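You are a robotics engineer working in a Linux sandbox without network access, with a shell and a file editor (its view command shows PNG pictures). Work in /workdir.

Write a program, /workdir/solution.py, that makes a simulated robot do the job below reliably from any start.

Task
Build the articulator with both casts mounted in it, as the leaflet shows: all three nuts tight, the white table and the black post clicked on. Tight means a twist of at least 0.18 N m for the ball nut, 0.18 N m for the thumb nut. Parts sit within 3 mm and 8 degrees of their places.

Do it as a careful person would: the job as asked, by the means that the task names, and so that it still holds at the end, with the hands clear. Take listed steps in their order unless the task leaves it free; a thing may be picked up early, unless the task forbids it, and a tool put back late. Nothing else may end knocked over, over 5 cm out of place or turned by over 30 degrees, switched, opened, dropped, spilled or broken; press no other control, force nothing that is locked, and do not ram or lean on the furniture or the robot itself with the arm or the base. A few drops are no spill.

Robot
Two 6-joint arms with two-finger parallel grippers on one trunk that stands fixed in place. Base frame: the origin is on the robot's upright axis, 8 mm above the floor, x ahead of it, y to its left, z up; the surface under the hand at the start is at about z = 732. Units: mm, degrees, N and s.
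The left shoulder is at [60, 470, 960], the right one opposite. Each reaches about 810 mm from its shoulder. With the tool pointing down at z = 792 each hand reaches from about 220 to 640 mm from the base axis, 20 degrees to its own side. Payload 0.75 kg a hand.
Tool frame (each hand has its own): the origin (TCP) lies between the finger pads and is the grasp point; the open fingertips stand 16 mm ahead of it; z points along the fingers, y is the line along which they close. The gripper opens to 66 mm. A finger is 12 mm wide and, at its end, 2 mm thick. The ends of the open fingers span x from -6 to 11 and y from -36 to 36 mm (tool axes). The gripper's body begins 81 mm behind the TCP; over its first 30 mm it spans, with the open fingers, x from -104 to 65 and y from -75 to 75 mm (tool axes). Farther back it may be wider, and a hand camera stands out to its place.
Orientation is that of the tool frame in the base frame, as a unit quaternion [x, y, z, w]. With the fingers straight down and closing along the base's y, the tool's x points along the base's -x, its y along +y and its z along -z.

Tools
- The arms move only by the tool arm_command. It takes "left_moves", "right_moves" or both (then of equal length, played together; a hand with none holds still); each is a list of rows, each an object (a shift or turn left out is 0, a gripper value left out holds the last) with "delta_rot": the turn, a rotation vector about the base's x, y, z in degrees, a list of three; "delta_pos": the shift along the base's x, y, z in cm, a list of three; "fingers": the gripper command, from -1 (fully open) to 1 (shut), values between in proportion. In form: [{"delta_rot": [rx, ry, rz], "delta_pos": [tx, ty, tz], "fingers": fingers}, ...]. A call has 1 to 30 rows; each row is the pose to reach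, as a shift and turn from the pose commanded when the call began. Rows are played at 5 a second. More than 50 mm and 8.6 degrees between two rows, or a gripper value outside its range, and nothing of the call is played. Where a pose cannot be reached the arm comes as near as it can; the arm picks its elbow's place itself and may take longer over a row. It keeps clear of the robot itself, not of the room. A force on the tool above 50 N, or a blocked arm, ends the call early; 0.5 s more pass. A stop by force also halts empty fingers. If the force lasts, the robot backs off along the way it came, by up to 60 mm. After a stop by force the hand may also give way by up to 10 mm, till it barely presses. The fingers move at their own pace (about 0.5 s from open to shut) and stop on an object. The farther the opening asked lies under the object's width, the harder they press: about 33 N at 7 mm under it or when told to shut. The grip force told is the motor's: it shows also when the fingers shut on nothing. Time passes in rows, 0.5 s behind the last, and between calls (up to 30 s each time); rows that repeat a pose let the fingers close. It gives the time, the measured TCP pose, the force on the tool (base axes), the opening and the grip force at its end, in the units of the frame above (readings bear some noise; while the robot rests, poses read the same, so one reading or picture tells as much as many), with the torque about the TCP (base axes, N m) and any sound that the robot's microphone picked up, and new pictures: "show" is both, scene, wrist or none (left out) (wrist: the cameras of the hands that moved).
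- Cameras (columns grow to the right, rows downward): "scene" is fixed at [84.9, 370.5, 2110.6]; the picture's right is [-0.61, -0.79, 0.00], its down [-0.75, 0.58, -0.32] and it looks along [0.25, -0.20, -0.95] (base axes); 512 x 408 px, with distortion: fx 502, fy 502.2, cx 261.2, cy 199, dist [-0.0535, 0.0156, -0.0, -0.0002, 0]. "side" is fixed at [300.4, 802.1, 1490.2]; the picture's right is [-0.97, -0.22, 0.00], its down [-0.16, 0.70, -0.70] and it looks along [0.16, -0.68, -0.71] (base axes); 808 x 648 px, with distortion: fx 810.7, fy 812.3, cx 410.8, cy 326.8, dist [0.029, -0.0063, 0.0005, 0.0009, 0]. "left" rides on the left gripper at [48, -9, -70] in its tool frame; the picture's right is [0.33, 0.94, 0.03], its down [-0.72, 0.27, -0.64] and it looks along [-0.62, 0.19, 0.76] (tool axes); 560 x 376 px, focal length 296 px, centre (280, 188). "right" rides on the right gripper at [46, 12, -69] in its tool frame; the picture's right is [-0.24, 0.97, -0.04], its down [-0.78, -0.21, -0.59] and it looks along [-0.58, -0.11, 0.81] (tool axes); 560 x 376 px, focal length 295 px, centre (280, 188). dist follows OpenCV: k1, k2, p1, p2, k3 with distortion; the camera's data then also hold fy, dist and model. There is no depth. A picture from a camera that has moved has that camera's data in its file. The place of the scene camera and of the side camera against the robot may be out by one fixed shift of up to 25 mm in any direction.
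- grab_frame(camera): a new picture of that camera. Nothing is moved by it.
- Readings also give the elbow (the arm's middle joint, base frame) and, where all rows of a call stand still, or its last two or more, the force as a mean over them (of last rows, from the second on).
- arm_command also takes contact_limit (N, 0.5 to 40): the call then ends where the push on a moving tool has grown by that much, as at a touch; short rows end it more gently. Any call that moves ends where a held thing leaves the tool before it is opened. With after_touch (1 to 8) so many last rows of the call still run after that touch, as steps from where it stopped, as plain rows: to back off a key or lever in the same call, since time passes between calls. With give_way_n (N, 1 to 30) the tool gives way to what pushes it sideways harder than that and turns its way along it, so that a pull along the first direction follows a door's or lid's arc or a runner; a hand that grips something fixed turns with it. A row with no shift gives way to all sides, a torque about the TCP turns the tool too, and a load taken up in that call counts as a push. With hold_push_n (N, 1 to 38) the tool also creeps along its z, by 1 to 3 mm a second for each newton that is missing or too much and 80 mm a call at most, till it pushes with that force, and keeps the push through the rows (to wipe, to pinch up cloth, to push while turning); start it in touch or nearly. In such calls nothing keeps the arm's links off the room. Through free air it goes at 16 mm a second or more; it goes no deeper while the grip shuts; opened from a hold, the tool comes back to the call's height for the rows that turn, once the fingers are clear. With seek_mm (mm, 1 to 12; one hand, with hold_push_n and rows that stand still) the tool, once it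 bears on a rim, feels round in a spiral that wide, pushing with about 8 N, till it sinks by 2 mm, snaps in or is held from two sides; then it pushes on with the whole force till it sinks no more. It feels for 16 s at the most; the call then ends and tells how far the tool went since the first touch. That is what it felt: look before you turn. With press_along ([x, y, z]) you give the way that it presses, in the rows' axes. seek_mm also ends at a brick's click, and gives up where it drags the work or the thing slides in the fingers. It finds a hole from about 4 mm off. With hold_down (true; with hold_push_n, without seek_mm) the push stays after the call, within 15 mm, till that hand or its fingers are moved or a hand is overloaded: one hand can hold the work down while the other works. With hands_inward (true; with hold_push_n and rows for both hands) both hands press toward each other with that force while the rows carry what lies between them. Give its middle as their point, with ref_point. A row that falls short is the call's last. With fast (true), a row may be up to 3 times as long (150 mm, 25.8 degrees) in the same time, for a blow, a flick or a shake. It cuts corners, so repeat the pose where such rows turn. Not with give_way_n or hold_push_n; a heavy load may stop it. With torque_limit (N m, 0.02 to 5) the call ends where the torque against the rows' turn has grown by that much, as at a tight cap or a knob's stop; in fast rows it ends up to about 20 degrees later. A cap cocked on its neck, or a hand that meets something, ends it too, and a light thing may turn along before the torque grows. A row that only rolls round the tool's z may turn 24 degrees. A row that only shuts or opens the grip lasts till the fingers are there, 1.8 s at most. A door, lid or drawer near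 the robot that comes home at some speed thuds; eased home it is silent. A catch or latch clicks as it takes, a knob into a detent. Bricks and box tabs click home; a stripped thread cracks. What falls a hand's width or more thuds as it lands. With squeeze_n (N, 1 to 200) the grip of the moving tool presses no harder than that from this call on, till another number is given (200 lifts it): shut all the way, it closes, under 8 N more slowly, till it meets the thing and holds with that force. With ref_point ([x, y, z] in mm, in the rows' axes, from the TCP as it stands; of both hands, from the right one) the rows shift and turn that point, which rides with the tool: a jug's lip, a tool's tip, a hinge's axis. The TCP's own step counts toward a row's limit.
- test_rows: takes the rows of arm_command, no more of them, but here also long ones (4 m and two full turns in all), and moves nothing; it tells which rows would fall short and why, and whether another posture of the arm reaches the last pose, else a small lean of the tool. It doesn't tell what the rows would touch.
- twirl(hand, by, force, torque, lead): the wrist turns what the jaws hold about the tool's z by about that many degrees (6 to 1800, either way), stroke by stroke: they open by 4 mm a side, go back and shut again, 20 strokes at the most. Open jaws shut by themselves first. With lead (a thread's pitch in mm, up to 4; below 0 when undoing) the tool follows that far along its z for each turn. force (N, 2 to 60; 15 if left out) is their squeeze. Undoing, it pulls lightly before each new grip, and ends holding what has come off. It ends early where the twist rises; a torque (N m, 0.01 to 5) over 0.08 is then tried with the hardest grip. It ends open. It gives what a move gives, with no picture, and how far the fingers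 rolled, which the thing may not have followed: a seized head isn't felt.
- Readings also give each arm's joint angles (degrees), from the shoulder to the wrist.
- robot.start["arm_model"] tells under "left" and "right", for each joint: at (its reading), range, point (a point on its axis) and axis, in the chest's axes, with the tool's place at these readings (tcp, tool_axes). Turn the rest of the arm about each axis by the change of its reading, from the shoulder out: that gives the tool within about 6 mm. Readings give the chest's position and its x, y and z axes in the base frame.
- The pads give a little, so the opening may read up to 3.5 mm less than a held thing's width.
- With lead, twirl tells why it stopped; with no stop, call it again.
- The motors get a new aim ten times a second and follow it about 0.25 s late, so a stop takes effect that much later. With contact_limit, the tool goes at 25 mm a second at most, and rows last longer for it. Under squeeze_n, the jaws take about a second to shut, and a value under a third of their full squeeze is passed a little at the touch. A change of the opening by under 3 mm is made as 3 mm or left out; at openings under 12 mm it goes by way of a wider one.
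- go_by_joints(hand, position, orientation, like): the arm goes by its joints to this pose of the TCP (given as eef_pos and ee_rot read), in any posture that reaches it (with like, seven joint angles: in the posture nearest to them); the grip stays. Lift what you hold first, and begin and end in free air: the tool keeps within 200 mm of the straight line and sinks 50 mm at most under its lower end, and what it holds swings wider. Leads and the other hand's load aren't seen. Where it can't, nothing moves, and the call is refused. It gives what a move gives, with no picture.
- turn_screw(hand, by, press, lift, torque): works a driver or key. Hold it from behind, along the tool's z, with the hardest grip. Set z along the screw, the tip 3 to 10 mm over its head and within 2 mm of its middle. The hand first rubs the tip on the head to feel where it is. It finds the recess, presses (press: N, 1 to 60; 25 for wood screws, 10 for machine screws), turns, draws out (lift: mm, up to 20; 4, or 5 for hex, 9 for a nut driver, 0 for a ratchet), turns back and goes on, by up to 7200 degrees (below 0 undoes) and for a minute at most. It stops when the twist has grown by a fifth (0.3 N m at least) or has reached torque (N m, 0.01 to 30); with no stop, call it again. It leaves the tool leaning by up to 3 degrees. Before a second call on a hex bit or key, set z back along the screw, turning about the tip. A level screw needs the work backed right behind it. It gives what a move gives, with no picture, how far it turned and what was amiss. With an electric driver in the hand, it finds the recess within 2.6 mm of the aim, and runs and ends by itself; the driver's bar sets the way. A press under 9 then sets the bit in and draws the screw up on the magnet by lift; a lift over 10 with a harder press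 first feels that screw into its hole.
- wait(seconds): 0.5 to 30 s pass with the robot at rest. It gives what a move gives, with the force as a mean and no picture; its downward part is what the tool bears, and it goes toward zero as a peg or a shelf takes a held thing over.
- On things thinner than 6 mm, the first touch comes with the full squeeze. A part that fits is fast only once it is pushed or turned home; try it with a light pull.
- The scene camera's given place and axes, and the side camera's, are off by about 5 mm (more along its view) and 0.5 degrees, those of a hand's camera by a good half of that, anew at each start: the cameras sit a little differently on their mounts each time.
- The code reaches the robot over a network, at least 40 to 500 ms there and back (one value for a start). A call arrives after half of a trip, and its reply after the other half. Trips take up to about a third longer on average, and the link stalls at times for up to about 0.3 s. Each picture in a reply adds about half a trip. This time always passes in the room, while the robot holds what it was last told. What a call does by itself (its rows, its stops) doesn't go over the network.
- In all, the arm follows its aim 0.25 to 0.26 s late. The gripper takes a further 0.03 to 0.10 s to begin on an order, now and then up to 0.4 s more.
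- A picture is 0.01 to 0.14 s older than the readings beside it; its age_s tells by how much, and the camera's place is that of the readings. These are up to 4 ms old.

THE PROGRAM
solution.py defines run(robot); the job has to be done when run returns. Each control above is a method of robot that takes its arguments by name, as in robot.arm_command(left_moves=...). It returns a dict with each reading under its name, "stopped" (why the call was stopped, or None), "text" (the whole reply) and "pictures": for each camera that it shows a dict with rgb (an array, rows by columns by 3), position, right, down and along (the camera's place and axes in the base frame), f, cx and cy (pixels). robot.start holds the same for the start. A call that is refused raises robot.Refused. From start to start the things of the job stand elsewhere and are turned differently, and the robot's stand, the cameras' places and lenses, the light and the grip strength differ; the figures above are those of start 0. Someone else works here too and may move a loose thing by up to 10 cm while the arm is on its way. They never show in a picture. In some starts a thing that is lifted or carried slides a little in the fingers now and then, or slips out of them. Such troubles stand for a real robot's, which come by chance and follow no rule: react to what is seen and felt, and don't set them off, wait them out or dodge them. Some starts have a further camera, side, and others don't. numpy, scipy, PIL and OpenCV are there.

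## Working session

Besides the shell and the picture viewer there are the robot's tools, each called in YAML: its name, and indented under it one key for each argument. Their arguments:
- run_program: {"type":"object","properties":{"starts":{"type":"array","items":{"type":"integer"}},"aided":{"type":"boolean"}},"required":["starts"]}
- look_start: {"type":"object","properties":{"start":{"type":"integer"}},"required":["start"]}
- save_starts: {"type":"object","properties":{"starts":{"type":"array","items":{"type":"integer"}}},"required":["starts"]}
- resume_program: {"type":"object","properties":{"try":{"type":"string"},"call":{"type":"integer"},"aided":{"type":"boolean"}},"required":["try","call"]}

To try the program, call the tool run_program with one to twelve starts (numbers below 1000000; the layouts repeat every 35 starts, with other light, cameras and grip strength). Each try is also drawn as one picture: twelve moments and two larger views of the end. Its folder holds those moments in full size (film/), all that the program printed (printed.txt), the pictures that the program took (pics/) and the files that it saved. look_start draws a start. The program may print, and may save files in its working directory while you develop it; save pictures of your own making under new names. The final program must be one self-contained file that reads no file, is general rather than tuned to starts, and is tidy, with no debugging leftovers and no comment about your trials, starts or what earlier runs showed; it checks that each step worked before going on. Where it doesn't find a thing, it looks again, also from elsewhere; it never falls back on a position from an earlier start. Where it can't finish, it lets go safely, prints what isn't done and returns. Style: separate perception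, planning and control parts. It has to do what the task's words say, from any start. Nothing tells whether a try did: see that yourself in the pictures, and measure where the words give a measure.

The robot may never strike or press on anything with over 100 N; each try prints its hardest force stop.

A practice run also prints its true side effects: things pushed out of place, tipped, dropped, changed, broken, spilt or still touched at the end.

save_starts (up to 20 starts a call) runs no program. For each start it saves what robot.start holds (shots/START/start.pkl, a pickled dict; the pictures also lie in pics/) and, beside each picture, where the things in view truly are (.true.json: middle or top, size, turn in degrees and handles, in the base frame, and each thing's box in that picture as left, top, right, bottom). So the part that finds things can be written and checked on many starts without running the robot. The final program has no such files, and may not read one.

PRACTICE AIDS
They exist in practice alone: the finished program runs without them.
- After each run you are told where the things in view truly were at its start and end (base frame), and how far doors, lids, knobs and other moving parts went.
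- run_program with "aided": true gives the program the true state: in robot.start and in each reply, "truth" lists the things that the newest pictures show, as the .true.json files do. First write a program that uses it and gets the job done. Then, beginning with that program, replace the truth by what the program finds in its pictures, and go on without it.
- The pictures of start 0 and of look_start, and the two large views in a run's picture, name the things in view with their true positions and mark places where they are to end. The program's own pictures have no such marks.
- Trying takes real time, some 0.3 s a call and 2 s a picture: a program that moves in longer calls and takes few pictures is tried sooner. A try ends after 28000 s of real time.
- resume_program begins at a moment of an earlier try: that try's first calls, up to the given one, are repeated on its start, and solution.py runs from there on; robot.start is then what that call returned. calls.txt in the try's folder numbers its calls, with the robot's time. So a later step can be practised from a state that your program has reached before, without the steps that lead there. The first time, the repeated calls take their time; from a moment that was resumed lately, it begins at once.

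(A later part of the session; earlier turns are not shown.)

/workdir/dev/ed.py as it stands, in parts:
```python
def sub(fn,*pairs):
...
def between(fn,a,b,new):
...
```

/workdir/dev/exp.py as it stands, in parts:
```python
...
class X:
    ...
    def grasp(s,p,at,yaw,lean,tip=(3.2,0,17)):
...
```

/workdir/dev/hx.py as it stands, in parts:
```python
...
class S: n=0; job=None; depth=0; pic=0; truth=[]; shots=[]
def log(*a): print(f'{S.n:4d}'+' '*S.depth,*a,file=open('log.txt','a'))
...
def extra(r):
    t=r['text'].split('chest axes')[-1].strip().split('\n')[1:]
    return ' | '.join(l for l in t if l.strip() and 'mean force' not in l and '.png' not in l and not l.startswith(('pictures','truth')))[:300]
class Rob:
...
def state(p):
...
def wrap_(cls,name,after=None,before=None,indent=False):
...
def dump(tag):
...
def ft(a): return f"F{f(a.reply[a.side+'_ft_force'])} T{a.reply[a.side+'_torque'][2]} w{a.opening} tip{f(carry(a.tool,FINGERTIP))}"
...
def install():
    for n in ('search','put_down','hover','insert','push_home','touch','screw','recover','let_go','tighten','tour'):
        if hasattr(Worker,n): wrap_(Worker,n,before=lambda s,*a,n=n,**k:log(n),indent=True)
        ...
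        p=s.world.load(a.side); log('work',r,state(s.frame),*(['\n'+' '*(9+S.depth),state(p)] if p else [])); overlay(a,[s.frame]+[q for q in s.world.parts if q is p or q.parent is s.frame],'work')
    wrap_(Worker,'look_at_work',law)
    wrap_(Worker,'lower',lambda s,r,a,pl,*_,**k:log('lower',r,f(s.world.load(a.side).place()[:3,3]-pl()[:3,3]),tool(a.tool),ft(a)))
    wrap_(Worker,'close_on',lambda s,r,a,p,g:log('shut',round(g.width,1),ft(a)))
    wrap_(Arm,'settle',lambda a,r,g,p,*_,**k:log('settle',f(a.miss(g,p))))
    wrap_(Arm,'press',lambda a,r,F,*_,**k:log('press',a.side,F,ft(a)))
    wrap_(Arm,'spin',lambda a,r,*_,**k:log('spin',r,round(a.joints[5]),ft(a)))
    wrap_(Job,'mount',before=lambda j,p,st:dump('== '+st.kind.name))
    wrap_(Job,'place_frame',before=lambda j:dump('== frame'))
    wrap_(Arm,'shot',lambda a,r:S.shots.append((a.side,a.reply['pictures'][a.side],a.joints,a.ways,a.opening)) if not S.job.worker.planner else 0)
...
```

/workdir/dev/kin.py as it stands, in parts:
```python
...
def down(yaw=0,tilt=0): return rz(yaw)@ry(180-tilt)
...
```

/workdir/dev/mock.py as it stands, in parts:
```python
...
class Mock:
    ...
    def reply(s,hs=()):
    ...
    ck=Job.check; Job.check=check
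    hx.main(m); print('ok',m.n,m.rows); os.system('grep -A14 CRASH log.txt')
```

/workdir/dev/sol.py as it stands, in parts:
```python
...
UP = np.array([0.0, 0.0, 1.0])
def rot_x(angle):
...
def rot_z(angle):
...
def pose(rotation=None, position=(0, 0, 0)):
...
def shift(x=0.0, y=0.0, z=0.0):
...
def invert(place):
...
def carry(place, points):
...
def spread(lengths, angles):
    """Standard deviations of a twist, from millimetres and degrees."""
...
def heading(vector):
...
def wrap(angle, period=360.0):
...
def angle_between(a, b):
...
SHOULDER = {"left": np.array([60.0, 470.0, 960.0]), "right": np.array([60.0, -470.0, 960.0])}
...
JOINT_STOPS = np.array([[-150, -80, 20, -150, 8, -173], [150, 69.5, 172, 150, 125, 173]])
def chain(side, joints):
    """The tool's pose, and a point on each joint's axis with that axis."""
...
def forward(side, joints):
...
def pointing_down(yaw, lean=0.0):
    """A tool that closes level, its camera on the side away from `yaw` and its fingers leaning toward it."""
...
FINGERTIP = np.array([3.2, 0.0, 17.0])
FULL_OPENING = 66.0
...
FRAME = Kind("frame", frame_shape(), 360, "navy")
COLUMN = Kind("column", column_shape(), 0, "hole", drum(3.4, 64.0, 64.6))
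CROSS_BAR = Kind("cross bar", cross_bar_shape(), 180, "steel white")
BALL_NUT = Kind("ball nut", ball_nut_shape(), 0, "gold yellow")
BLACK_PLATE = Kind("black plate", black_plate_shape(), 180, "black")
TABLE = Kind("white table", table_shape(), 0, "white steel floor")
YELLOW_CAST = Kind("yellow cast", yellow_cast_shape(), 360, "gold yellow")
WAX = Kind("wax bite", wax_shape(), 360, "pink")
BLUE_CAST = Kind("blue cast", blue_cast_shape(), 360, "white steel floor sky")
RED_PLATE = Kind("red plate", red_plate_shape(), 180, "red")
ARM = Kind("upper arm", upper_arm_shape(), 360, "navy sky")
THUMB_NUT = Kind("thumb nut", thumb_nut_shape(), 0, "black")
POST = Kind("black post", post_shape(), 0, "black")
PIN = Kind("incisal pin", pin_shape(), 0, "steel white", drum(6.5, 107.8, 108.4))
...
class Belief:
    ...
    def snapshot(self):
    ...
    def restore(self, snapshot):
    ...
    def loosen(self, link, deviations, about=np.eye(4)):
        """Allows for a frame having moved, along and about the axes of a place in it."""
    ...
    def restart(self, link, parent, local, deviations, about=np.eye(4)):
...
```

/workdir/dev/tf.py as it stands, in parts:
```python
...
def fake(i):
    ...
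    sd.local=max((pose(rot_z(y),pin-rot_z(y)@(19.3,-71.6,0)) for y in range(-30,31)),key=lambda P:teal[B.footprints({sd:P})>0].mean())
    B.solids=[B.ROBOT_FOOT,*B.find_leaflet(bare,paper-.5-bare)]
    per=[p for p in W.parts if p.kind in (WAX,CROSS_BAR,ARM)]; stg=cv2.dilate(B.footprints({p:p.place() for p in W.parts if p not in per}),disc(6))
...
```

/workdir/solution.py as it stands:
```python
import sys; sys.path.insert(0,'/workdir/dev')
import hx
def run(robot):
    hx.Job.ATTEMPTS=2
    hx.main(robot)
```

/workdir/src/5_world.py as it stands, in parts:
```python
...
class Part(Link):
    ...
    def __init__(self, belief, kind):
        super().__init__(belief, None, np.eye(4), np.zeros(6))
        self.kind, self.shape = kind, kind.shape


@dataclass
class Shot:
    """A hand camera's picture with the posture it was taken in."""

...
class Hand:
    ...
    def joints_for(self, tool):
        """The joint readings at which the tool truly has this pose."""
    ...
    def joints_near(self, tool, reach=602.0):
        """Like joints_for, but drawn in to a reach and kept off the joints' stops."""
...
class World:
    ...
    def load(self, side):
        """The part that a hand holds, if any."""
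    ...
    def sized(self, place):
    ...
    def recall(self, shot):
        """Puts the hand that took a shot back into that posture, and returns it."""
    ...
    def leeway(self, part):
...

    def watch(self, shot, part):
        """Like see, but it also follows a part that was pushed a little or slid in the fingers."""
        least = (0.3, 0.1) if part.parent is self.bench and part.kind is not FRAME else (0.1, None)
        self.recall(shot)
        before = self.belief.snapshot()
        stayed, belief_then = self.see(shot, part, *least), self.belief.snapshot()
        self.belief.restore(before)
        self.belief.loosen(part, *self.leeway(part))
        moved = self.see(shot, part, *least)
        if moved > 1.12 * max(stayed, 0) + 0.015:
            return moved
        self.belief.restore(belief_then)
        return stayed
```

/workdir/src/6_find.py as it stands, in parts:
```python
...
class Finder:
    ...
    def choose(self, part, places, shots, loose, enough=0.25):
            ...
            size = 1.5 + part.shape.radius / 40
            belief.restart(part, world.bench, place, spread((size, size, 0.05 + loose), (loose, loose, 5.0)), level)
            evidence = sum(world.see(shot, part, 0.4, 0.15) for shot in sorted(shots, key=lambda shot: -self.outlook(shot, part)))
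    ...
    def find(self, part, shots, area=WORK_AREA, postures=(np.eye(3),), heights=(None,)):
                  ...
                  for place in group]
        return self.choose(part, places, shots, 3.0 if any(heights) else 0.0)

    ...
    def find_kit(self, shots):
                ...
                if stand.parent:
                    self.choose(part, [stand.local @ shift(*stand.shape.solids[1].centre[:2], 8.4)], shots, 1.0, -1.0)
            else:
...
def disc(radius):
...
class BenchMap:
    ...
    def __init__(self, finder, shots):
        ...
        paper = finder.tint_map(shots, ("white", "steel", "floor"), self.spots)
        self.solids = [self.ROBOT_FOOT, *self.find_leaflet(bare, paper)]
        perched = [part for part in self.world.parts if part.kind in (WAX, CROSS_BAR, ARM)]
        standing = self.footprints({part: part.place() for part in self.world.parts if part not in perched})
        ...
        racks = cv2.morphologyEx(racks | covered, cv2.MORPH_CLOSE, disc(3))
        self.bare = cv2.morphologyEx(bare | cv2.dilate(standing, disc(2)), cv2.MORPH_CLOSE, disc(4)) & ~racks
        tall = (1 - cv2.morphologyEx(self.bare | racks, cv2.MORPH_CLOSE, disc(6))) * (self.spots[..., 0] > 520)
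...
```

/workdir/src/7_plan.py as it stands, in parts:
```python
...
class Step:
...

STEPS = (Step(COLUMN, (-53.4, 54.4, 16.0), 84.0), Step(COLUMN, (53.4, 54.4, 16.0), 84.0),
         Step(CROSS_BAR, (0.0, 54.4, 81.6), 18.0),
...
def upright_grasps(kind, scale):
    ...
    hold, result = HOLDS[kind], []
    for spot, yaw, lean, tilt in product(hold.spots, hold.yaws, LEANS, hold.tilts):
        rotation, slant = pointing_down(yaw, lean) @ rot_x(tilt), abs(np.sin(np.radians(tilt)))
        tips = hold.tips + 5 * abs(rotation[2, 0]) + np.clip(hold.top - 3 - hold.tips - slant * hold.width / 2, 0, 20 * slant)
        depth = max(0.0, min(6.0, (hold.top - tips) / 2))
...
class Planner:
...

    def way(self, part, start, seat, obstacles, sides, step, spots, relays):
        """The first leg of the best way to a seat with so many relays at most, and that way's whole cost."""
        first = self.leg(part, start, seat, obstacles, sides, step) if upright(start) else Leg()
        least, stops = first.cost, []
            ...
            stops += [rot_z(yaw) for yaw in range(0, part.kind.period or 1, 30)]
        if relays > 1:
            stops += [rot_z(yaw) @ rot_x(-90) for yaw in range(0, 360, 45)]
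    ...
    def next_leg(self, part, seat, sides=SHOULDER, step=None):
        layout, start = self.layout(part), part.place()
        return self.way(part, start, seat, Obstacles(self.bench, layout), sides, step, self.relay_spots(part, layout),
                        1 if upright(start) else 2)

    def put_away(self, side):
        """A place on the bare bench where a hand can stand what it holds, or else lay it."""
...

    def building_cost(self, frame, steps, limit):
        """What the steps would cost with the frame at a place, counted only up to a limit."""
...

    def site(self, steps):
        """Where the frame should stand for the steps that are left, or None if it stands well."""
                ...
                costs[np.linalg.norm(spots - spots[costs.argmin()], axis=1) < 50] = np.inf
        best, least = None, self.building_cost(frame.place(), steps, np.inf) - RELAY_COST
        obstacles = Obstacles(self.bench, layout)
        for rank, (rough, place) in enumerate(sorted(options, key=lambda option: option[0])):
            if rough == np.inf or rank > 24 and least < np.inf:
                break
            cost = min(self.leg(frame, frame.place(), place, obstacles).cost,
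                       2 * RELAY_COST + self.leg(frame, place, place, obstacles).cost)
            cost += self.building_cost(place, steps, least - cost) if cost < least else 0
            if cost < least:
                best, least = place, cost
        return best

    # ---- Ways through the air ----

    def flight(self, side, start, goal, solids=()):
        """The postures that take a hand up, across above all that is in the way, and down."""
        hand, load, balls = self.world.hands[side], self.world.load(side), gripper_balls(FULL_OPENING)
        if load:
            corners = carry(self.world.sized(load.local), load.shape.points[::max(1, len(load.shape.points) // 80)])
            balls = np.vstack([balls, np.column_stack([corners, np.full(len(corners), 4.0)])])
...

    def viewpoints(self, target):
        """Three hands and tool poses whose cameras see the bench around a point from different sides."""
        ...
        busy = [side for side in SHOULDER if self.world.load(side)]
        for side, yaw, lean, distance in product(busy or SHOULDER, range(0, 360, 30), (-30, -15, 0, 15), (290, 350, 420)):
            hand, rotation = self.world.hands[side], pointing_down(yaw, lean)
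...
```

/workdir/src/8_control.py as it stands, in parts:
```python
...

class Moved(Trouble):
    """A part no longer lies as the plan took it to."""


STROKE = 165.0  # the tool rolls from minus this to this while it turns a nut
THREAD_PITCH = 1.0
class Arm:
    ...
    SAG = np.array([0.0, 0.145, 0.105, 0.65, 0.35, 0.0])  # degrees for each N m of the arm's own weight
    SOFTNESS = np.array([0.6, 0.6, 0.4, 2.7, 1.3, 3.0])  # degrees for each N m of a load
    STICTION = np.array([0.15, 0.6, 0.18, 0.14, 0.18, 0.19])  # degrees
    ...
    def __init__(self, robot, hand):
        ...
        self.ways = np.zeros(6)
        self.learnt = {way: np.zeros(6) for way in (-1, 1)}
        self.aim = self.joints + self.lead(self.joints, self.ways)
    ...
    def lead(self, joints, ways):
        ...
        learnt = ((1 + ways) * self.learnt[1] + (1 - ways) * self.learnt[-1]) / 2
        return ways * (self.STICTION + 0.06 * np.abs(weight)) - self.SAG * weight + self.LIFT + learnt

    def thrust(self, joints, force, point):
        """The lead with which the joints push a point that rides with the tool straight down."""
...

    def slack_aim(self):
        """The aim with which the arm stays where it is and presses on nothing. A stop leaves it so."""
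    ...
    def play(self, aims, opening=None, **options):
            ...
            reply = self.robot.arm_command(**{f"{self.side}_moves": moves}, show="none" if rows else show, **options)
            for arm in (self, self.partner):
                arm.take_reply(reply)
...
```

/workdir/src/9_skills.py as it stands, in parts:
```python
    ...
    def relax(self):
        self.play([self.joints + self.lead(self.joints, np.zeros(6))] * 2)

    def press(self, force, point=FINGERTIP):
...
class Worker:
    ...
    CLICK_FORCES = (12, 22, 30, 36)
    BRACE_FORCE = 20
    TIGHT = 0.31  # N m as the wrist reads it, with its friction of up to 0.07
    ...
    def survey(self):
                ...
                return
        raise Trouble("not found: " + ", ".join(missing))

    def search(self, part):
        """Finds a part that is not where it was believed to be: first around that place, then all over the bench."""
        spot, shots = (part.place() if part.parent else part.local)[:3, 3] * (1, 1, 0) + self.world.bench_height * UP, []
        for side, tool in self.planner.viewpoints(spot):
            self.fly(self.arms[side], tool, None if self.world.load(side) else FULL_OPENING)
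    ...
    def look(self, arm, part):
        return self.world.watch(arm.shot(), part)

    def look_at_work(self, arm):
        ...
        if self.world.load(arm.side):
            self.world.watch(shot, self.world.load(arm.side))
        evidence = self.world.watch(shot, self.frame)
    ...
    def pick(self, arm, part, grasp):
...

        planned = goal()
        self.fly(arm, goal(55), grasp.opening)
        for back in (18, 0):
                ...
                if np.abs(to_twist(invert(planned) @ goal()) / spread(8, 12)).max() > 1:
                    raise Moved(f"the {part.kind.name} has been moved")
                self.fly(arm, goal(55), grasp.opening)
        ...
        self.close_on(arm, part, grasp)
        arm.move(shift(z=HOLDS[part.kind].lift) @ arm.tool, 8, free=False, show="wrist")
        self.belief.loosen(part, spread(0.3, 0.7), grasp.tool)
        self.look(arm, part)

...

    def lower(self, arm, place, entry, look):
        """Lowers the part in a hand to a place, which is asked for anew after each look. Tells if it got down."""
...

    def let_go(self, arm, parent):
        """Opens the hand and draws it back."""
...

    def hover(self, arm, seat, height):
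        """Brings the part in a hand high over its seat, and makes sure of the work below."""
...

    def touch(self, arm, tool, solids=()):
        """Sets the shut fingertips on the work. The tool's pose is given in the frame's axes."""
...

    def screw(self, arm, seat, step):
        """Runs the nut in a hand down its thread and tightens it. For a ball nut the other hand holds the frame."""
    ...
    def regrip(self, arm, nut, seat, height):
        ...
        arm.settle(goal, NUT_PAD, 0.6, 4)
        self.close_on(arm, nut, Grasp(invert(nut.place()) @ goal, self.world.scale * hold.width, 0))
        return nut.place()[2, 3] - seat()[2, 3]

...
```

View /workdir/view/a.png

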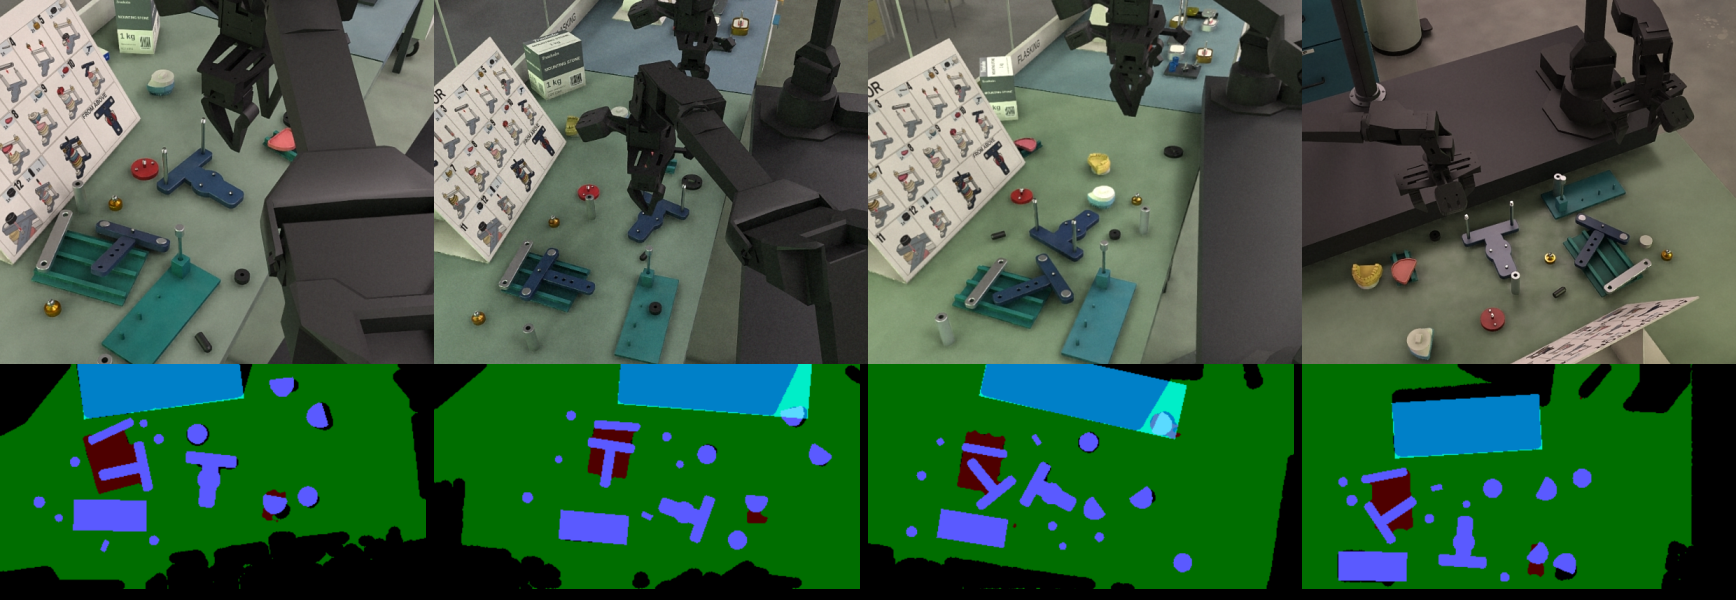

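```bash
cd /workdir/dev && cat > t1.py <<'E'
from ed import *
between('5_world.py','    def watch(',None,'''    def watch(self, shot, part):
        """Like see, but it also follows a part that was pushed a little or slid in the fingers."""
        least = (0.3, 0.1) if part.parent is self.bench and part.kind is not FRAME else (0.1, None)
        self.recall(shot)
        before, best = self.belief.snapshot(), None
        for share in (0.0, 0.3, 1.0):
            deviations, about = self.leeway(part)
            self.belief.loosen(part, share * deviations, about)
            evidence = self.see(shot, part, *least)
            if not best or evidence > (1 + 0.2 * share) * max(best[0], 0) + 0.015:
                best = evidence, self.belief.snapshot()
            self.belief.restore(before)
        self.belief.restore(best[1])
        return best[0]
''')
sub('6_find.py',("spread((size, size, 0.05 + loose), (loose, loose, 5.0))","spread((size, size, 0.05 + loose[0]), (loose[1], loose[1], 5.0))"),
("3.0 if any(heights) else 0.0)","(0, 0) if not any(heights) else (3.0, 3.0) if part.kind is ARM else (2.0, 0.5))"),
("shots, 1.0, -1.0)","shots, (1.0, 1.0), -1.0)"),
('''        self.solids = [self.ROBOT_FOOT, *self.find_leaflet(bare, paper)]
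''',''),
('''        self.bare = cv2.morphologyEx(bare | cv2''','''        known = cv2.dilate(standing | racks, disc(4))
        self.solids = [self.ROBOT_FOOT, *self.find_leaflet(bare | known, np.where(known, -0.5, paper))]
        self.bare = cv2.morphologyEx(bare | cv2'''))
between('7_plan.py','STEPS = (','LEANS =','''STEPS = (Step(COLUMN, (-53.4, 54.4, 15.3), 85.0), Step(COLUMN, (53.4, 54.4, 15.3), 85.0),
         Step(CROSS_BAR, (0.0, 54.4, 80.3), 19.0),
         Step(BALL_NUT, (-53.4, 54.4, 90.8), 8.0, "screw"), Step(BALL_NUT, (53.4, 54.4, 90.8), 8.0, "screw"),
         Step(BLACK_PLATE, (0.0, 0.0, 14.5), 6.0), Step(TABLE, (0.0, -54.6, 14.5), 7.0, "click"),
         Step(YELLOW_CAST, (0.0, 0.0, 24.5), 6.0), Step(WAX, (0.0, 0.0, 56.8), 5.0), Step(BLUE_CAST, (0.0, 0.0, 63.8), 5.0),
         Step(RED_PLATE, (0.0, 0.0, 99.4), 7.0, guide=BLUE_CAST), Step(ARM, (0.0, 0.0, 109.2), 20.0, guide=RED_PLATE),
         Step(THUMB_NUT, (0.0, 0.0, 119.0), 9.0, "screw", ARM), Step(POST, (0.0, 54.4, 122.0), 9.0, "click", ARM),
         Step(PIN, (0.0, -54.4, 27.8), 93.0, guide=ARM))


@dataclass
class Hold:
    """How an upright part is taken."""

    lines: list  # along which the fingers can close, the best first: the width, x, y and the tool's yaw
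    tips: float  # how far up its sides the fingertips are
    top: float  # where the sides end
    tilts: tuple = (0,)
    squeeze: float = 200.0
    lift: float = 30.0  # straight up, to get it clear


def all_round(width):
    return [(width, 0, 0, yaw) for yaw in range(0, 180, 15)]


def arch_lines(width):
    return [(width, 0, 0.5, 0), (width + 11.5, 11.5, 0.5, -32), (width + 11.5, -11.5, 0.5, 32)]


SLANTS = (0, -5, 5, -10, 10, -14, 14, -18, 18, -24, 24, -30, 30, -36, 36)
HOLDS = {FRAME: Hold([(41.8, 0, y, 90) for y in (-33, -43)], 3.0, 13.3),
         COLUMN: Hold(all_round(19.4), 45.0, 65.0),
         CROSS_BAR: Hold([(21.4, x, 0, 0) for x in (0, -19, 19, -30, 30)], 1.5, 9.6, SLANTS),
         BALL_NUT: Hold(all_round(25.0), 2.0, 9.3),
         BLACK_PLATE: Hold(all_round(52.0), 2.0, 9.6),
         TABLE: Hold(all_round(29.0), 3.0, 12.5),
         YELLOW_CAST: Hold(arch_lines(47.8), 12.0, 22.3, SLANTS[:9]),
         WAX: Hold(arch_lines(46.0), 1.0, 8.6, SLANTS[:7], squeeze=12.0),
         BLUE_CAST: Hold(arch_lines(47.4), 19.0, 36.0, SLANTS[:9]),
         RED_PLATE: Hold(all_round(52.0), 2.0, 9.2),
         ARM: Hold([(27.0, 0, y, 90) for y in (22, 5, -12)], 1.5, 9.6, SLANTS[:9]),
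         THUMB_NUT: Hold(all_round(25.0), 5.0, 14.4),
         POST: Hold(all_round(13.2), 14.0, 26.6),
         PIN: Hold(all_round(14.0), 98.0, 109.0, lift=55.0)}
''')
sub('7_plan.py',('for spot, yaw, lean, tilt in product(hold.spots, hold.yaws, LEANS, hold.tilts):','for (width, *spot, yaw), flip, lean, tilt in product(hold.lines, (0, 180), LEANS, hold.tilts):'),
('pointing_down(yaw, lean) @ rot_x(tilt), abs','pointing_down(yaw + flip, lean) @ rot_x(tilt), abs'),('slant * hold.width / 2','slant * width / 2'),
('''scale * hold.width,
                      (lean / 26) ** 2 + (tilt / 8) ** 2 + np.linalg.norm(np.subtract(spot, hold.spots[0])) / 20)''','''scale * width,
                      (lean / 26) ** 2 + (tilt / 8) ** 2 + np.abs(np.subtract((width, *spot), hold.lines[0][:3])) @ (0.6, 0.05, 0.05))'''))
between('7_plan.py','    def building_cost(','    def site(','''    def building_cost(self, frame, steps, limit, rough):
        """What the steps would cost with the frame at a place, counted only up to a limit.

        A rough count takes every relay to be easy."""
        base = self.world.part(FRAME)
        layout = {part: frame @ part.local if part.parent is base else part.place() for part in self.world.parts}
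        layout[base], total = frame, 0.0
        loose = [part for part in layout if part.parent is self.world.bench]
        for step in steps:
            seat = self.seat(step, frame)
            sides = self.screwing_sides(step, frame, layout) if step.fastening == "screw" else dict.fromkeys(SHOULDER, 0)
            part = next(part for part in loose if part.kind is step.kind)
            start, obstacles = layout.pop(part), Obstacles(self.bench, layout)
            cost = self.leg(part, start, seat, obstacles, sides, step).cost if upright(start) else np.inf
            if cost > RELAY_COST + 4 and rough:
                cost = min(cost, RELAY_COST + 4 + self.leg(part, shift(z=60) @ seat, seat, obstacles, sides, step).cost)
            elif cost > RELAY_COST + 4:
                cost = min(200, self.way(part, start, seat, obstacles, sides, step, self.relay_spots(part, layout))[1])
            total += cost + min(sides.values(), default=np.inf)
            if total >= limit:
                return np.inf
            loose.remove(part)
            layout[part] = seat
        return total

''')
between('7_plan.py','        best, least = None, self.building_cost','    # ---- Ways through','''        obstacles = Obstacles(self.bench, layout)
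        ranked = [(self.building_cost(frame.place(), steps, np.inf, True), 0.0, None)]
        for guess, place in sorted(options, key=lambda option: option[0]):
            limit = min(option[0] for option in ranked) + 25
            if guess == np.inf or len(ranked) > 24 and limit < np.inf:
                break
            moving = RELAY_COST + min(self.leg(frame, frame.place(), place, obstacles).cost,
                                      2 * RELAY_COST + self.leg(frame, place, place, obstacles).cost)
            ranked.append((moving + (self.building_cost(place, steps, limit - moving, True) if moving < limit else 0), moving, place))
        best, least = None, np.inf
        for rough, moving, place in sorted(ranked, key=lambda option: option[0])[:8]:
            if rough < least - 12:
                cost = moving + self.building_cost(frame.place() if place is None else place, steps, least - moving, False)
                if cost < least:
                    best, least = place, cost
        return best

''')
sub('7_plan.py',('''sides, step, spots, relays):
        """The first leg of the best way to a seat with so many relays at most, and that way's whole cost."""
''','''sides, step, spots, relays=2):
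        """The first leg of the best way to a seat with so many relays at most, and that way's whole cost."""
'''),("if relays > 1:","if relays > 1 and not upright(start):"),
('''        layout, start = self.layout(part), part.place()
        return self.way(part, start, seat, Obstacles(self.bench, layout), sides, step, self.relay_spots(part, layout),
                        1 if upright(start) else 2)''','''        layout = self.layout(part)
        return self.way(part, part.place(), seat, Obstacles(self.bench, layout), sides, step, self.relay_spots(part, layout))'''))
sub('8_control.py',('''class Moved(Trouble):
    """A part no longer lies as the plan took it to."""


''',''),
("        self.learnt = {way","        self.burden, self.clicked = 0.0, False\n        self.learnt = {way"),
("- self.SAG * weight + self.LIFT + learnt\n","- self.SAG * weight + self.LIFT + learnt \\\n            - self.burden * self.give(joints, FINGERTIP)\n"),
('''            for arm in (self, self.partner):''','''            self.clicked |= any(sound in reply["text"].partition("heard")[2] for sound in ("snap", "click"))
            for arm in (self, self.partner):'''))
between('8_control.py','    def thrust(','    def slack_aim(','''    def give(self, joints, point):
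        """How far the joints yield to each newton that bears down on a point which rides with the tool."""
        tool, points, axes = chain(self.side, joints)
        return -self.SOFTNESS * np.cross(axes, carry(tool, point) - points)[:, 2] / 1000

    def thrust(self, joints, force, point):
        """The lead with which the joints push such a point straight down."""
        return self.lead(joints, np.array([0, 1, 1, 0, 0, 0]) * min(1.0, force / 5)) + force * self.give(joints, point)

''')
sub('8_control.py',("[0.6, 0.6, 0.4, 2.7, 1.3, 3.0]","[0.29, 0.29, 0.19, 1.3, 0.62, 1.44]"))
sub('9_skills.py',('''        self.play([self.joints + self.lead(self.joints, np.zeros(6))] * 2)
''','''        """Stops pressing, but does not turn back."""
        self.burden = 0.0
        self.play([np.append((self.joints + self.lead(self.joints, np.zeros(6)))[:5], self.aim[5])] * 2)

    def lift(self, height):
        """Lifts a load, and learns its weight from how far the arm sags."""
        goal = shift(z=height) @ self.tool
        self.move(goal, 8, free=False, show="wrist")
        each = (forward(self.side, self.joints + self.give(self.joints, FINGERTIP)) - forward(self.side, self.joints))[2, 3]
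        self.burden = max(0.0, (self.miss(goal, FINGERTIP)[2] + 1.0) / each)

    def wiggle(self, point):
        """Rubs a point that rides with the tool round in a small spiral, pushing lightly, so that a hole finds its peg."""
        about, tool = pose(None, carry(self.tool, point)), self.tool
        path = [about @ pose(rot_z(1.5 * np.sin(phase / 35)), rot_z(phase) @ (0.8 + phase / 450, 0, -5)) @ invert(about) @ tool
                for phase in range(0, 1080, 40)]
        self.follow([self.joints_for(tool) for tool in path], free=False, rest=0)
'''),
('''        arm.move(shift(z=HOLDS[part.kind].lift) @ arm.tool, 8, free=False, show="wrist")
        self.belief.loosen(part, spread(0.3, 0.7), grasp.tool)
''','''        arm.lift(lift)
'''),("        planned = goal()\n","        planned, lift = goal(), HOLDS[part.kind].lift\n        if part.parent is self.frame:\n            lift = 20 + next(step.entry for step in STEPS if step.kind is part.kind)\n"),
("raise Moved(","raise Trouble("),
('''        return self.world.watch(arm.shot(), part)
''','''        if part is self.world.load(arm.side):
            deviations, about = self.world.leeway(part)
            self.belief.loosen(part, 0.08 * deviations, about)
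        return self.world.watch(arm.shot(), part)
'''),
("            self.world.watch(shot, self.world.load(arm.side))","            self.look(arm, self.world.load(arm.side))"),
("    BRACE_FORCE","    PECKS = ((0, 0), (0, 0), (2, 0), (-2, 0), (0, 1.5), (0, -1.5))  # where a part is tried, along the tool's x and y\n    BRACE_FORCE"))
between('9_skills.py','    def lower(','    def let_go(','''    def lower(self, arm, place, entry, look, allowance=np.inf):
        """Lowers the part in a hand to a place, which is asked for anew after each look. Tells if it got down."""
        part = self.world.load(arm.side)

        def goal(height):
            return shift(z=height) @ place() @ invert(part.local)

        def sink(height):
            arm.move(goal(height - 2.5), 3 if height > entry - 25 else 7, free=False)
            return arm.miss(goal(height), part.local[:3, 3])[2] < allowance

        arm.move(goal(entry + 4), 10, show="wrist")
        look(arm)
        arm.settle(goal(entry + 3), part.local[:3, 3], 0.5)
        for height in sorted({max(entry - 9, 0), 0}, reverse=True):
            if not sink(height):
                arm.wiggle(part.local[:3, 3])
                if not sink(height):
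                    return False
        return True

''')
between('9_skills.py','    def hover(','    def touch(','''    def hover(self, arm, goal):
        """Takes a hand to a pose high over the work, and makes sure that the work is still below."""
        for _ in range(3):
            self.fly(arm, goal())
            if self.look_at_work(arm):
                return
            self.search(self.frame)
        raise Trouble("the frame does not show clearly")

    def insert(self, arm, seat, step):
        """Puts the part in a hand on its seat, and pushes it home if it has to click."""
        part, arm.clicked = self.world.load(arm.side), False
        self.hover(arm, lambda: shift(z=step.entry + 35) @ seat() @ invert(part.local))
        if not self.planner.fits(arm.side, seat()):
            raise Trouble(f"the {part.kind.name} cannot be put in as it is held")
        for attempt, aside in enumerate(self.PECKS):
            aside = shift(*arm.tool[:2, :2] @ aside)
            allowance = min(2.2 + 0.5 * attempt, 3.7) + 2 * bool(step.fastening)
            if self.lower(arm, lambda: aside @ seat(), step.entry, self.look_at_work, allowance):
                break
        else:
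            raise Trouble(f"the {part.kind.name} does not go in")
        if step.fastening:
            self.push_home(arm, part.local[:3, 3])
        self.leave_on(arm, seat())

    def leave_on(self, arm, seat):
        part = self.world.load(arm.side)
        self.let_go(arm, self.frame)
        self.belief.restart(part, self.frame, invert(self.frame.place()) @ seat, spread(0.5, (0.5, 0.5, 1.2)))

    # ---- Pressing and screwing ----

    def push_home(self, arm, point):
        """Pushes harder and harder till a click is heard."""
        height = arm.tool[2, 3]
        for force in self.CLICK_FORCES:
            if arm.clicked or arm.tool[2, 3] < height - 7 or not arm.press(force, point):
                break

    def poke(self, part):
        """Pushes a part that stands on its stud home with the fingertips. Returns the arm that did."""
        top = carry(self.world.sized(part.place()), part.shape.height * UP)
        _, side, tool = self.planner.poke(SHOULDER, top, Obstacles(self.planner.bench, self.planner.layout(part)), 4.0)
        if not side:
            raise Trouble(f"no hand can push the {part.kind.name} home")
        arm = self.arms[side]
        arm.clicked = False
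        self.touch(arm, invert(self.frame.place()) @ tool)
        self.push_home(arm, FINGERTIP)
        self.withdraw(arm)
        return arm

''')
between('9_skills.py','    def screw(',None,'''    def screw(self, arm, nut, seat, step):
        """Runs a nut down its thread and tightens it. For a ball nut the other hand holds the frame down."""
        helper = arm.partner if step.kind is BALL_NUT else None
        self.hover(arm, lambda: arm.upright_at(seat()[:3, 3] + (step.entry + 32) * UP, -STROKE))
        sweep = self.planner.sweep(arm.side, seat())
        try:
            if helper:
                tool = self.planner.brace(arm.side, self.frame.place(), seat(), self.planner.layout(nut))[2]
                if tool is None:
                    raise Trouble("no hand can hold the frame")
                self.touch(helper, invert(self.frame.place()) @ tool, sweep)
                helper.press(self.BRACE_FORCE)
            if self.world.load(arm.side):
                self.look_at_work(arm)
                if angle_between(nut.place()[:3, 2], UP) > 6:
                    raise Trouble(f"the {nut.kind.name} sits askew in the fingers")
                turn = pose(rot_z(heading((invert(seat()) @ nut.place())[:3, 0])))
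                self.lower(arm, lambda: shift(z=step.entry - 1) @ seat() @ turn, 1, self.look_at_work)
            self.run_down(arm, helper, nut, seat, step)
        finally:
            if helper:
                self.withdraw(helper)
                self.park(helper, sweep)

    def run_down(self, arm, helper, nut, seat, step):
        """Turns a nut stroke by stroke till it is tight, and lets go of it."""
        height, twists = nut.place()[2, 3] - seat()[2, 3], []
        try:
            for stroke in range(int(step.entry) + 8):
                if stroke or not self.world.load(arm.side):
                    height = self.regrip(arm, nut, seat, height)
                roll, pad = arm.joints[5], NUT_PAD if stroke else nut.local[:3, 3]
                if not arm.spin(arm.joints, np.arange(8, STROKE - roll, 8), 0, pad, torque_limit=0.12):
                    twists.append(self.tighten(arm, helper, pad))
                height = max(0.0, height - THREAD_PITCH * (arm.joints[5] - roll) / 360)
                if twists and twists[-1] > self.TIGHT or sum(twist > self.TIGHT - 0.09 for twist in twists) > 2:
                    return
            raise Trouble(f"the {nut.kind.name} does not get tight")
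        finally:
            if self.world.load(arm.side):
                self.leave_on(arm, shift(z=height) @ seat())

    def regrip(self, arm, nut, seat, height):
        """Lets go of a nut, rolls back and takes it again. Returns its height over its seat."""
        hold = HOLDS[nut.kind]
        width = self.world.scale * hold.lines[0][0]
        self.belief.restart(nut, self.frame, invert(self.frame.place()) @ shift(z=height) @ seat(), spread((0.5, 0.5, 0.6), 0.3))
        arm.relax()
        arm.grip(width + 11)
        arm.move(shift(z=8) @ arm.tool, 4, rest=0)
        arm.follow([arm.joints_for(arm.upright_at(nut.place()[:3, 3] + (hold.tips + 10) * UP, -STROKE))],
                   rest=3, fast=True, show="wrist")
        self.look_at_work(arm)
        if self.look(arm, nut) < -0.02:
            nut.lose()
            raise Trouble(f"the {nut.kind.name} has come off")
        goal = arm.upright_at(nut.place()[:3, 3] + max(hold.tips, 3.0 - height) * UP, -STROKE)
        arm.move(goal, 4)
        arm.settle(goal, NUT_PAD, 0.6, 4)
        self.close_on(arm, nut, Grasp(invert(nut.place()) @ goal, width, 0))
        return nut.place()[2, 3] - seat()[2, 3]

    def tighten(self, arm, helper, pad):
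        """Turns on in small steps till the twist is high enough or the fingers slip. Returns the highest twist."""
        if helper:
            helper.press(self.BRACE_FORCE)
        start, opening, twist = arm.joints, arm.opening, 0.0
        for angle in np.arange(5, min(50, JOINT_STOPS[1, 5] - start[5]), 4):
            if twist > self.TIGHT or arm.opening < max(opening - 3, 15):
                break
            arm.spin(start, [angle] * 2, 0 if helper else 15, pad)
            twist = max(twist, arm.reply[f"{arm.side}_torque"][2])
        return twist

    # ---- After trouble ----

    def recover(self):
        """Frees the hands and raises them. What one of them still holds is put on the bench."""
        for arm in self.arms.values():
            part = self.world.load(arm.side)
            if part and arm.opening < 4:
                part.lose()
            if self.world.load(arm.side):
                arm.move(shift(z=self.planner.way_out(part)) @ arm.tool, 6, free=False)
                place = self.planner.put_away(arm.side)
                if place is None:
                    raise Trouble(f"there is no room to put the {part.kind.name} down")
                self.put_down(arm, place)
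            elif carry(arm.tool, FINGERTIP)[2] < self.world.bench_height + 160:
                arm.relax()
                arm.grip(min(arm.opening + 12, FULL_OPENING))
                self.withdraw(arm)

    def finish(self):
        self.recover()
        for arm in self.arms.values():
            self.park(arm)


# ======================================================================================
# The job
# ======================================================================================

class Job:
    ATTEMPTS = 7

    def __init__(self, robot):
        self.worker = Worker(robot)
        self.world, self.frame = self.worker.world, self.worker.frame
        self.mounted, self.fastened = [], set()

    @property
    def steps_left(self):
        return STEPS[len(self.mounted):]

    def seat(self, step):
        """Where a step's part has to go, lined up with the part that takes it."""
        seat = self.worker.planner.seat(step, self.frame.place())
        if step.guide is not FRAME:
            own = next(other for other in STEPS if other.kind is step.guide)
            seat[:2, 3] = carry(self.world.sized(self.world.part(step.guide).place()), np.subtract(step.seat, own.seat))[:2]
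        return seat

    def fetch(self, part, place, sides=SHOULDER, step=None):
        """Takes a part so that it can be put at a place, by way of the bench if need be. Returns that last leg."""
        worker = self.worker
        if not part.parent:
            worker.search(part)
        for _ in range(4):
            leg = worker.planner.next_leg(part, place, sides, step)[0]
            if not leg.side:
                break
            worker.pick(worker.arms[leg.side], part, leg.grasp)
            if leg.place is place:
                return leg
            worker.put_down(worker.arms[leg.side], leg.place @ leg.twin)
        raise Trouble(f"no hand can bring the {part.kind.name} to its place")

    def place_frame(self):
        if not self.frame.parent:
            self.worker.search(self.frame)
        site = self.worker.planner.site(self.steps_left)
        if site is not None:
            self.worker.put_down(self.worker.arms[self.fetch(self.frame, site).side], site)

    def mount(self, part, step):
        worker, planner = self.worker, self.worker.planner
        started = bool(step.fastening) and part.parent is self.frame and np.linalg.norm(self.misfit(part, step)[:2]) < 3
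        arm = None
        if part in self.fastened:
            pass
        elif step.fastening == "screw":
            sides = planner.screwing_sides(step, self.frame.place(), planner.layout(part))
            if not sides:
                raise Trouble(f"no hand can turn the {part.kind.name} where the frame stands")
            arm = worker.arms[min(sides, key=sides.get) if started else self.fetch(part, self.seat(step), sides, step).side]
            worker.screw(arm, part, lambda: self.seat(step), step)
        elif not started:
            leg = self.fetch(part, self.seat(step), step=step)
            arm = worker.arms[leg.side]
            worker.insert(arm, lambda: self.seat(step) @ leg.twin, step)
        if step.fastening == "click" and part not in self.fastened:
            arm = arm if arm and arm.clicked else worker.poke(part)
            if not arm.clicked:
                raise Trouble(f"the {part.kind.name} has not clicked")
            self.fastened.add(part)
        self.check(arm, part, step)

    def misfit(self, part, step):
        """How far a part's middle is from its place along the frame's axes, and by how much it is turned."""
        miss, centre = invert(self.worker.planner.seat(step, np.eye(4))) @ part.local, self.world.scale * part.shape.centre
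        yaw = heading(miss[:3, 0])
        return (*(carry(miss, centre) - rot_z(yaw * (part.kind.period < 360)) @ centre),
                wrap(yaw, part.kind.period) if part.kind.period else 0.0, angle_between(miss[:3, 2], UP))

    def check(self, arm, part, step):
        """Makes sure by sight that a part sits on its seat. In doubt, it looks from elsewhere too."""
        worker, before = self.worker, self.world.belief.snapshot()
        for side, tool in [(arm.side, None)] + worker.planner.viewpoints(part.place()[:3, 3], (190, 230, 280))[:2]:
            self.world.belief.restore(before)
            if tool is not None:
                worker.fly(worker.arms[side], tool, FULL_OPENING)
            worker.look_at_work(worker.arms[side])
            evidence, misfit = worker.look(worker.arms[side], part), self.misfit(part, step)
            if part in self.fastened or evidence > 0 and np.linalg.norm(misfit[:3]) < 2.8 and np.linalg.norm(misfit[3:]) < 6.5:
                return
        if evidence < 0:
            part.lose()
        raise Trouble(f"the {part.kind.name} does not sit right")

    def persist(self, action, *arguments):
        """Tries an action till it comes off, and brings the hands to order after each failure."""
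        for attempt in range(self.ATTEMPTS):
            try:
                if attempt:
                    self.worker.recover()
                return action(*arguments)
            except Trouble as trouble:
                print(f"Setback: {trouble}.")
        raise Trouble("too many setbacks in one step")

    def build(self):
        if not self.worker.planner:
            self.persist(self.worker.survey)
            self.persist(self.place_frame)
        for step in self.steps_left:
            loose = [part for part in self.world.kit if part.kind is step.kind and part not in self.mounted]
            part = min(loose, key=lambda part: np.linalg.norm((part.place() - self.seat(step))[:3, 3]))
            self.persist(self.mount, part, step)
            self.mounted.append(part)


def run(robot):
    job = Job(robot)
    try:
        job.build()
        print("The articulator is built.")
    except (Trouble, robot.Refused) as trouble:
        print(f"Giving up: {trouble}. Not done: {', '.join(step.kind.name for step in job.steps_left)}.")
    job.worker.finish()
''')
sub('5_world.py',('''        self.kind, self.shape = kind, kind.shape
''','''        self.kind, self.shape = kind, kind.shape

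    def lose(self):
        """From now on its place is unknown. It keeps the one where it was last."""
        self.local, self.parent = self.place(), None
'''))
sub('9_skills.py',("(part.place() if part.parent else part.local)[:3, 3]","part.place()[:3, 3]"),("self.planner.viewpoints(spot)","self.planner.viewpoints(spot, (290, 350, 420))"))
sub('7_plan.py',("def viewpoints(self, target):","def viewpoints(self, target, distances):"),("(-30, -15, 0, 15), (290, 350, 420))","(-30, -15, 0, 15), distances)"),
('''    def put_away(self''','''    def fits(self, side, place):
        """Whether a hand can put what it holds at a place."""
        part, hand = self.world.load(side), self.world.hands[side]
        tool = place @ invert(part.local)
        reached = np.abs(hand.joints_near(tool) - hand.joints_for(tool)).max() < 0.1
        return reached and Obstacles(self.bench, self.layout(part)).crowding(tool, round(hand.opening) + 3) < 35

    def way_out(self, part):
        """How far a part in a hand has to go straight up to be clear of whatever it may be stuck on or in."""
        over_frame = invert(self.world.part(FRAME).place()) @ part.place()
        return max([20.0] + [step.seat[2] + step.entry + 12 - over_frame[2, 3] for step in STEPS
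                             if step.kind is part.kind and np.linalg.norm(over_frame[:2, 3] - step.seat[:2]) < 12])

    def put_away(self'''))
sub('/workdir/dev/tf.py',("    B.solids=[B.ROBOT_FOOT,*B.find_leaflet(bare,paper-.5-bare)]","    kn=cv2.dilate(B.footprints({p:p.place() for p in W.parts}),disc(8)); B.solids=[B.ROBOT_FOOT,*B.find_leaflet(bare|kn,paper-.5-(bare|kn))]"))
sub('/workdir/dev/hx.py',("    wrap_(Worker,'look_at_work',law)\n","""    wrap_(Worker,'look_at_work',law)
    def rec(W,sh,p):
        a=S.job.worker.arms[sh.side]; pickle.dump((W,(a.side,a.reply['pictures'][a.side],a.joints,a.ways,a.opening),W.kit.index(p),S.truth),open(f'w{S.n:04d}_{W.kit.index(p)}.pkl','wb'))
    wrap_(World,'watch',before=rec)
    def fa(F,p,shots,area): pickle.dump((F,p,[(s.side,s.view.raw,s.joints,s.ways,s.opening) for s in shots],area,S.truth),open(f'f{S.n:04d}.pkl','wb'))
    wrap_(Finder,'find_again',lambda F,r,p,*_:log('found',r,state(p)),fa); wrap_(View,'__init__',lambda v,r,p:setattr(v,'raw',p))
    wrap_(Arm,'wiggle',lambda a,r,p:log('wiggled',ft(a)),lambda a,p:log('wiggle',ft(a)))
"""),("'tighten','tour')","'tighten','tour','poke')"),("if l.strip() and","if l.strip() and not l.startswith('stopped') and"))
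E
python t1.py; cd ..; ./build.sh; cd dev; sed -i 's/^    hx.main(m)/    Worker.push_home=lambda s,a,p:setattr(a,"clicked",True)\n    hx.main(m)/' mock.py; export OPENBLAS_NUM_THREADS=1; (python mock.py 0 & python mock.py 13 ; wait) 2>&1 | tail -20; (python tp.py 15 19 30 31 17 & python tp.py 32 11 8 21; wait)
```

```text
The articulator is built.
ok 284 0
The articulator is built.
ok 315 0
32 25s 3s [350. -30.] 30 fra:l15 col:l0 col:r15 bar:l0 nut:l0(8) nut:r22>l0 bla:r0 tab:l15 yel:r-8t10(8) bit:r0t5 blu:r-8 red:r0 arm:l0 nut:r49>r0 pos:l46t-13(16)>l0 pin:l-30
15 38s 4s [360.  40.] 0 fra:l-8 col:l0 col:l-15 bar:l0 nut:l15>l0 nut:l0 bla:r8 tab:l0 yel:r8t-10(7) bit:r0t-5 blu:r46t-10(15)>r-8 red:l38(6) arm:l0 nut:l-22>l0 pos:l-8>l45>l0 pin:l-8
11 14s 1s [310.  10.] 30 fra:l15 col:l0 col:l0 bar:l0 nut:l0 nut:l0 bla:r15 tab:l-8 yel:r-8t-10(7) bit:r0t-5 blu:r8 red:r0 arm:l0 nut:l0 pos:r50t-12(15)>r0 pin:l15
19 9s 2s [290. -40.] 75 fra:r0 col:l8 col:r0 bar:l-30t-9(15) nut:l22>l0 nut:r-30>l0 bla:r0 tab:l8 yel:r0t14(7) bit:r0 blu:r0 red:r0 arm:l-8 nut:l0 pos:l49t-7(8)>l0 pin:l15
8 12s 5s [ 340. -170.] -150 fra:r0 col:l0>r0 col:r38 bar:l30>r0 nut:l8>r0 nut:r30>r0 bla:r0 tab:l22 yel:r-8t10(7) bit:r0t-5 blu:r0 red:r-8 arm:r-30t4 nut:r0 pos:r15>r45>r0 pin:r0
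30 7s 2s [400.  70.] 15 fra:l0 col:l0 col:l0 bar:l0 nut:l0 nut:l0 bla:r-22 tab:l-8 yel:r-8t-14(7) bit:r-15t-5 blu:l-8t-5 red:r30 arm:l0 nut:l22>l0 pos:l22>l49>l0 pin:l-15
31 16s 2s [340.  30.] 45 fra:l0 col:l0 col:l0 bar:l0 nut:l0 nut:l0 bla:r0 tab:l0 yel:r0t14(7) bit:l8t5 blu:r0 red:l0 arm:l0 nut:r49(6)>r0 pos:l45>l0 pin:l-8
21 36s 5s [ 330. -120.] -150 fra:r-15 col:l38 col:r0 bar:l41t19(36)>r0 nut:l8>r0 nut:l8>r0 bla:r0 tab:l8 yel:r0t10(7) bit:r0t-5 blu:r8 red:r-8 arm:l30 nut:l0>r0 pos:r38>r45>r0 pin:l15
17 19s 2s [320. -40.] 135 fra:r0 col:l22 col:l-22 bar:l8 nut:l15>r0 nut:l0 bla:r-8 tab:l8(9) yel:r0t-10(7) bit:r8t5 blu:r22 red:r0 arm:l-8 nut:l-15>l0 pos:l45t4>r0 pin:l-8
```

```bash
cd /workdir; sed -i 's/ATTEMPTS=2/ATTEMPTS=4/' solution.py
```

```text
(no output)
```

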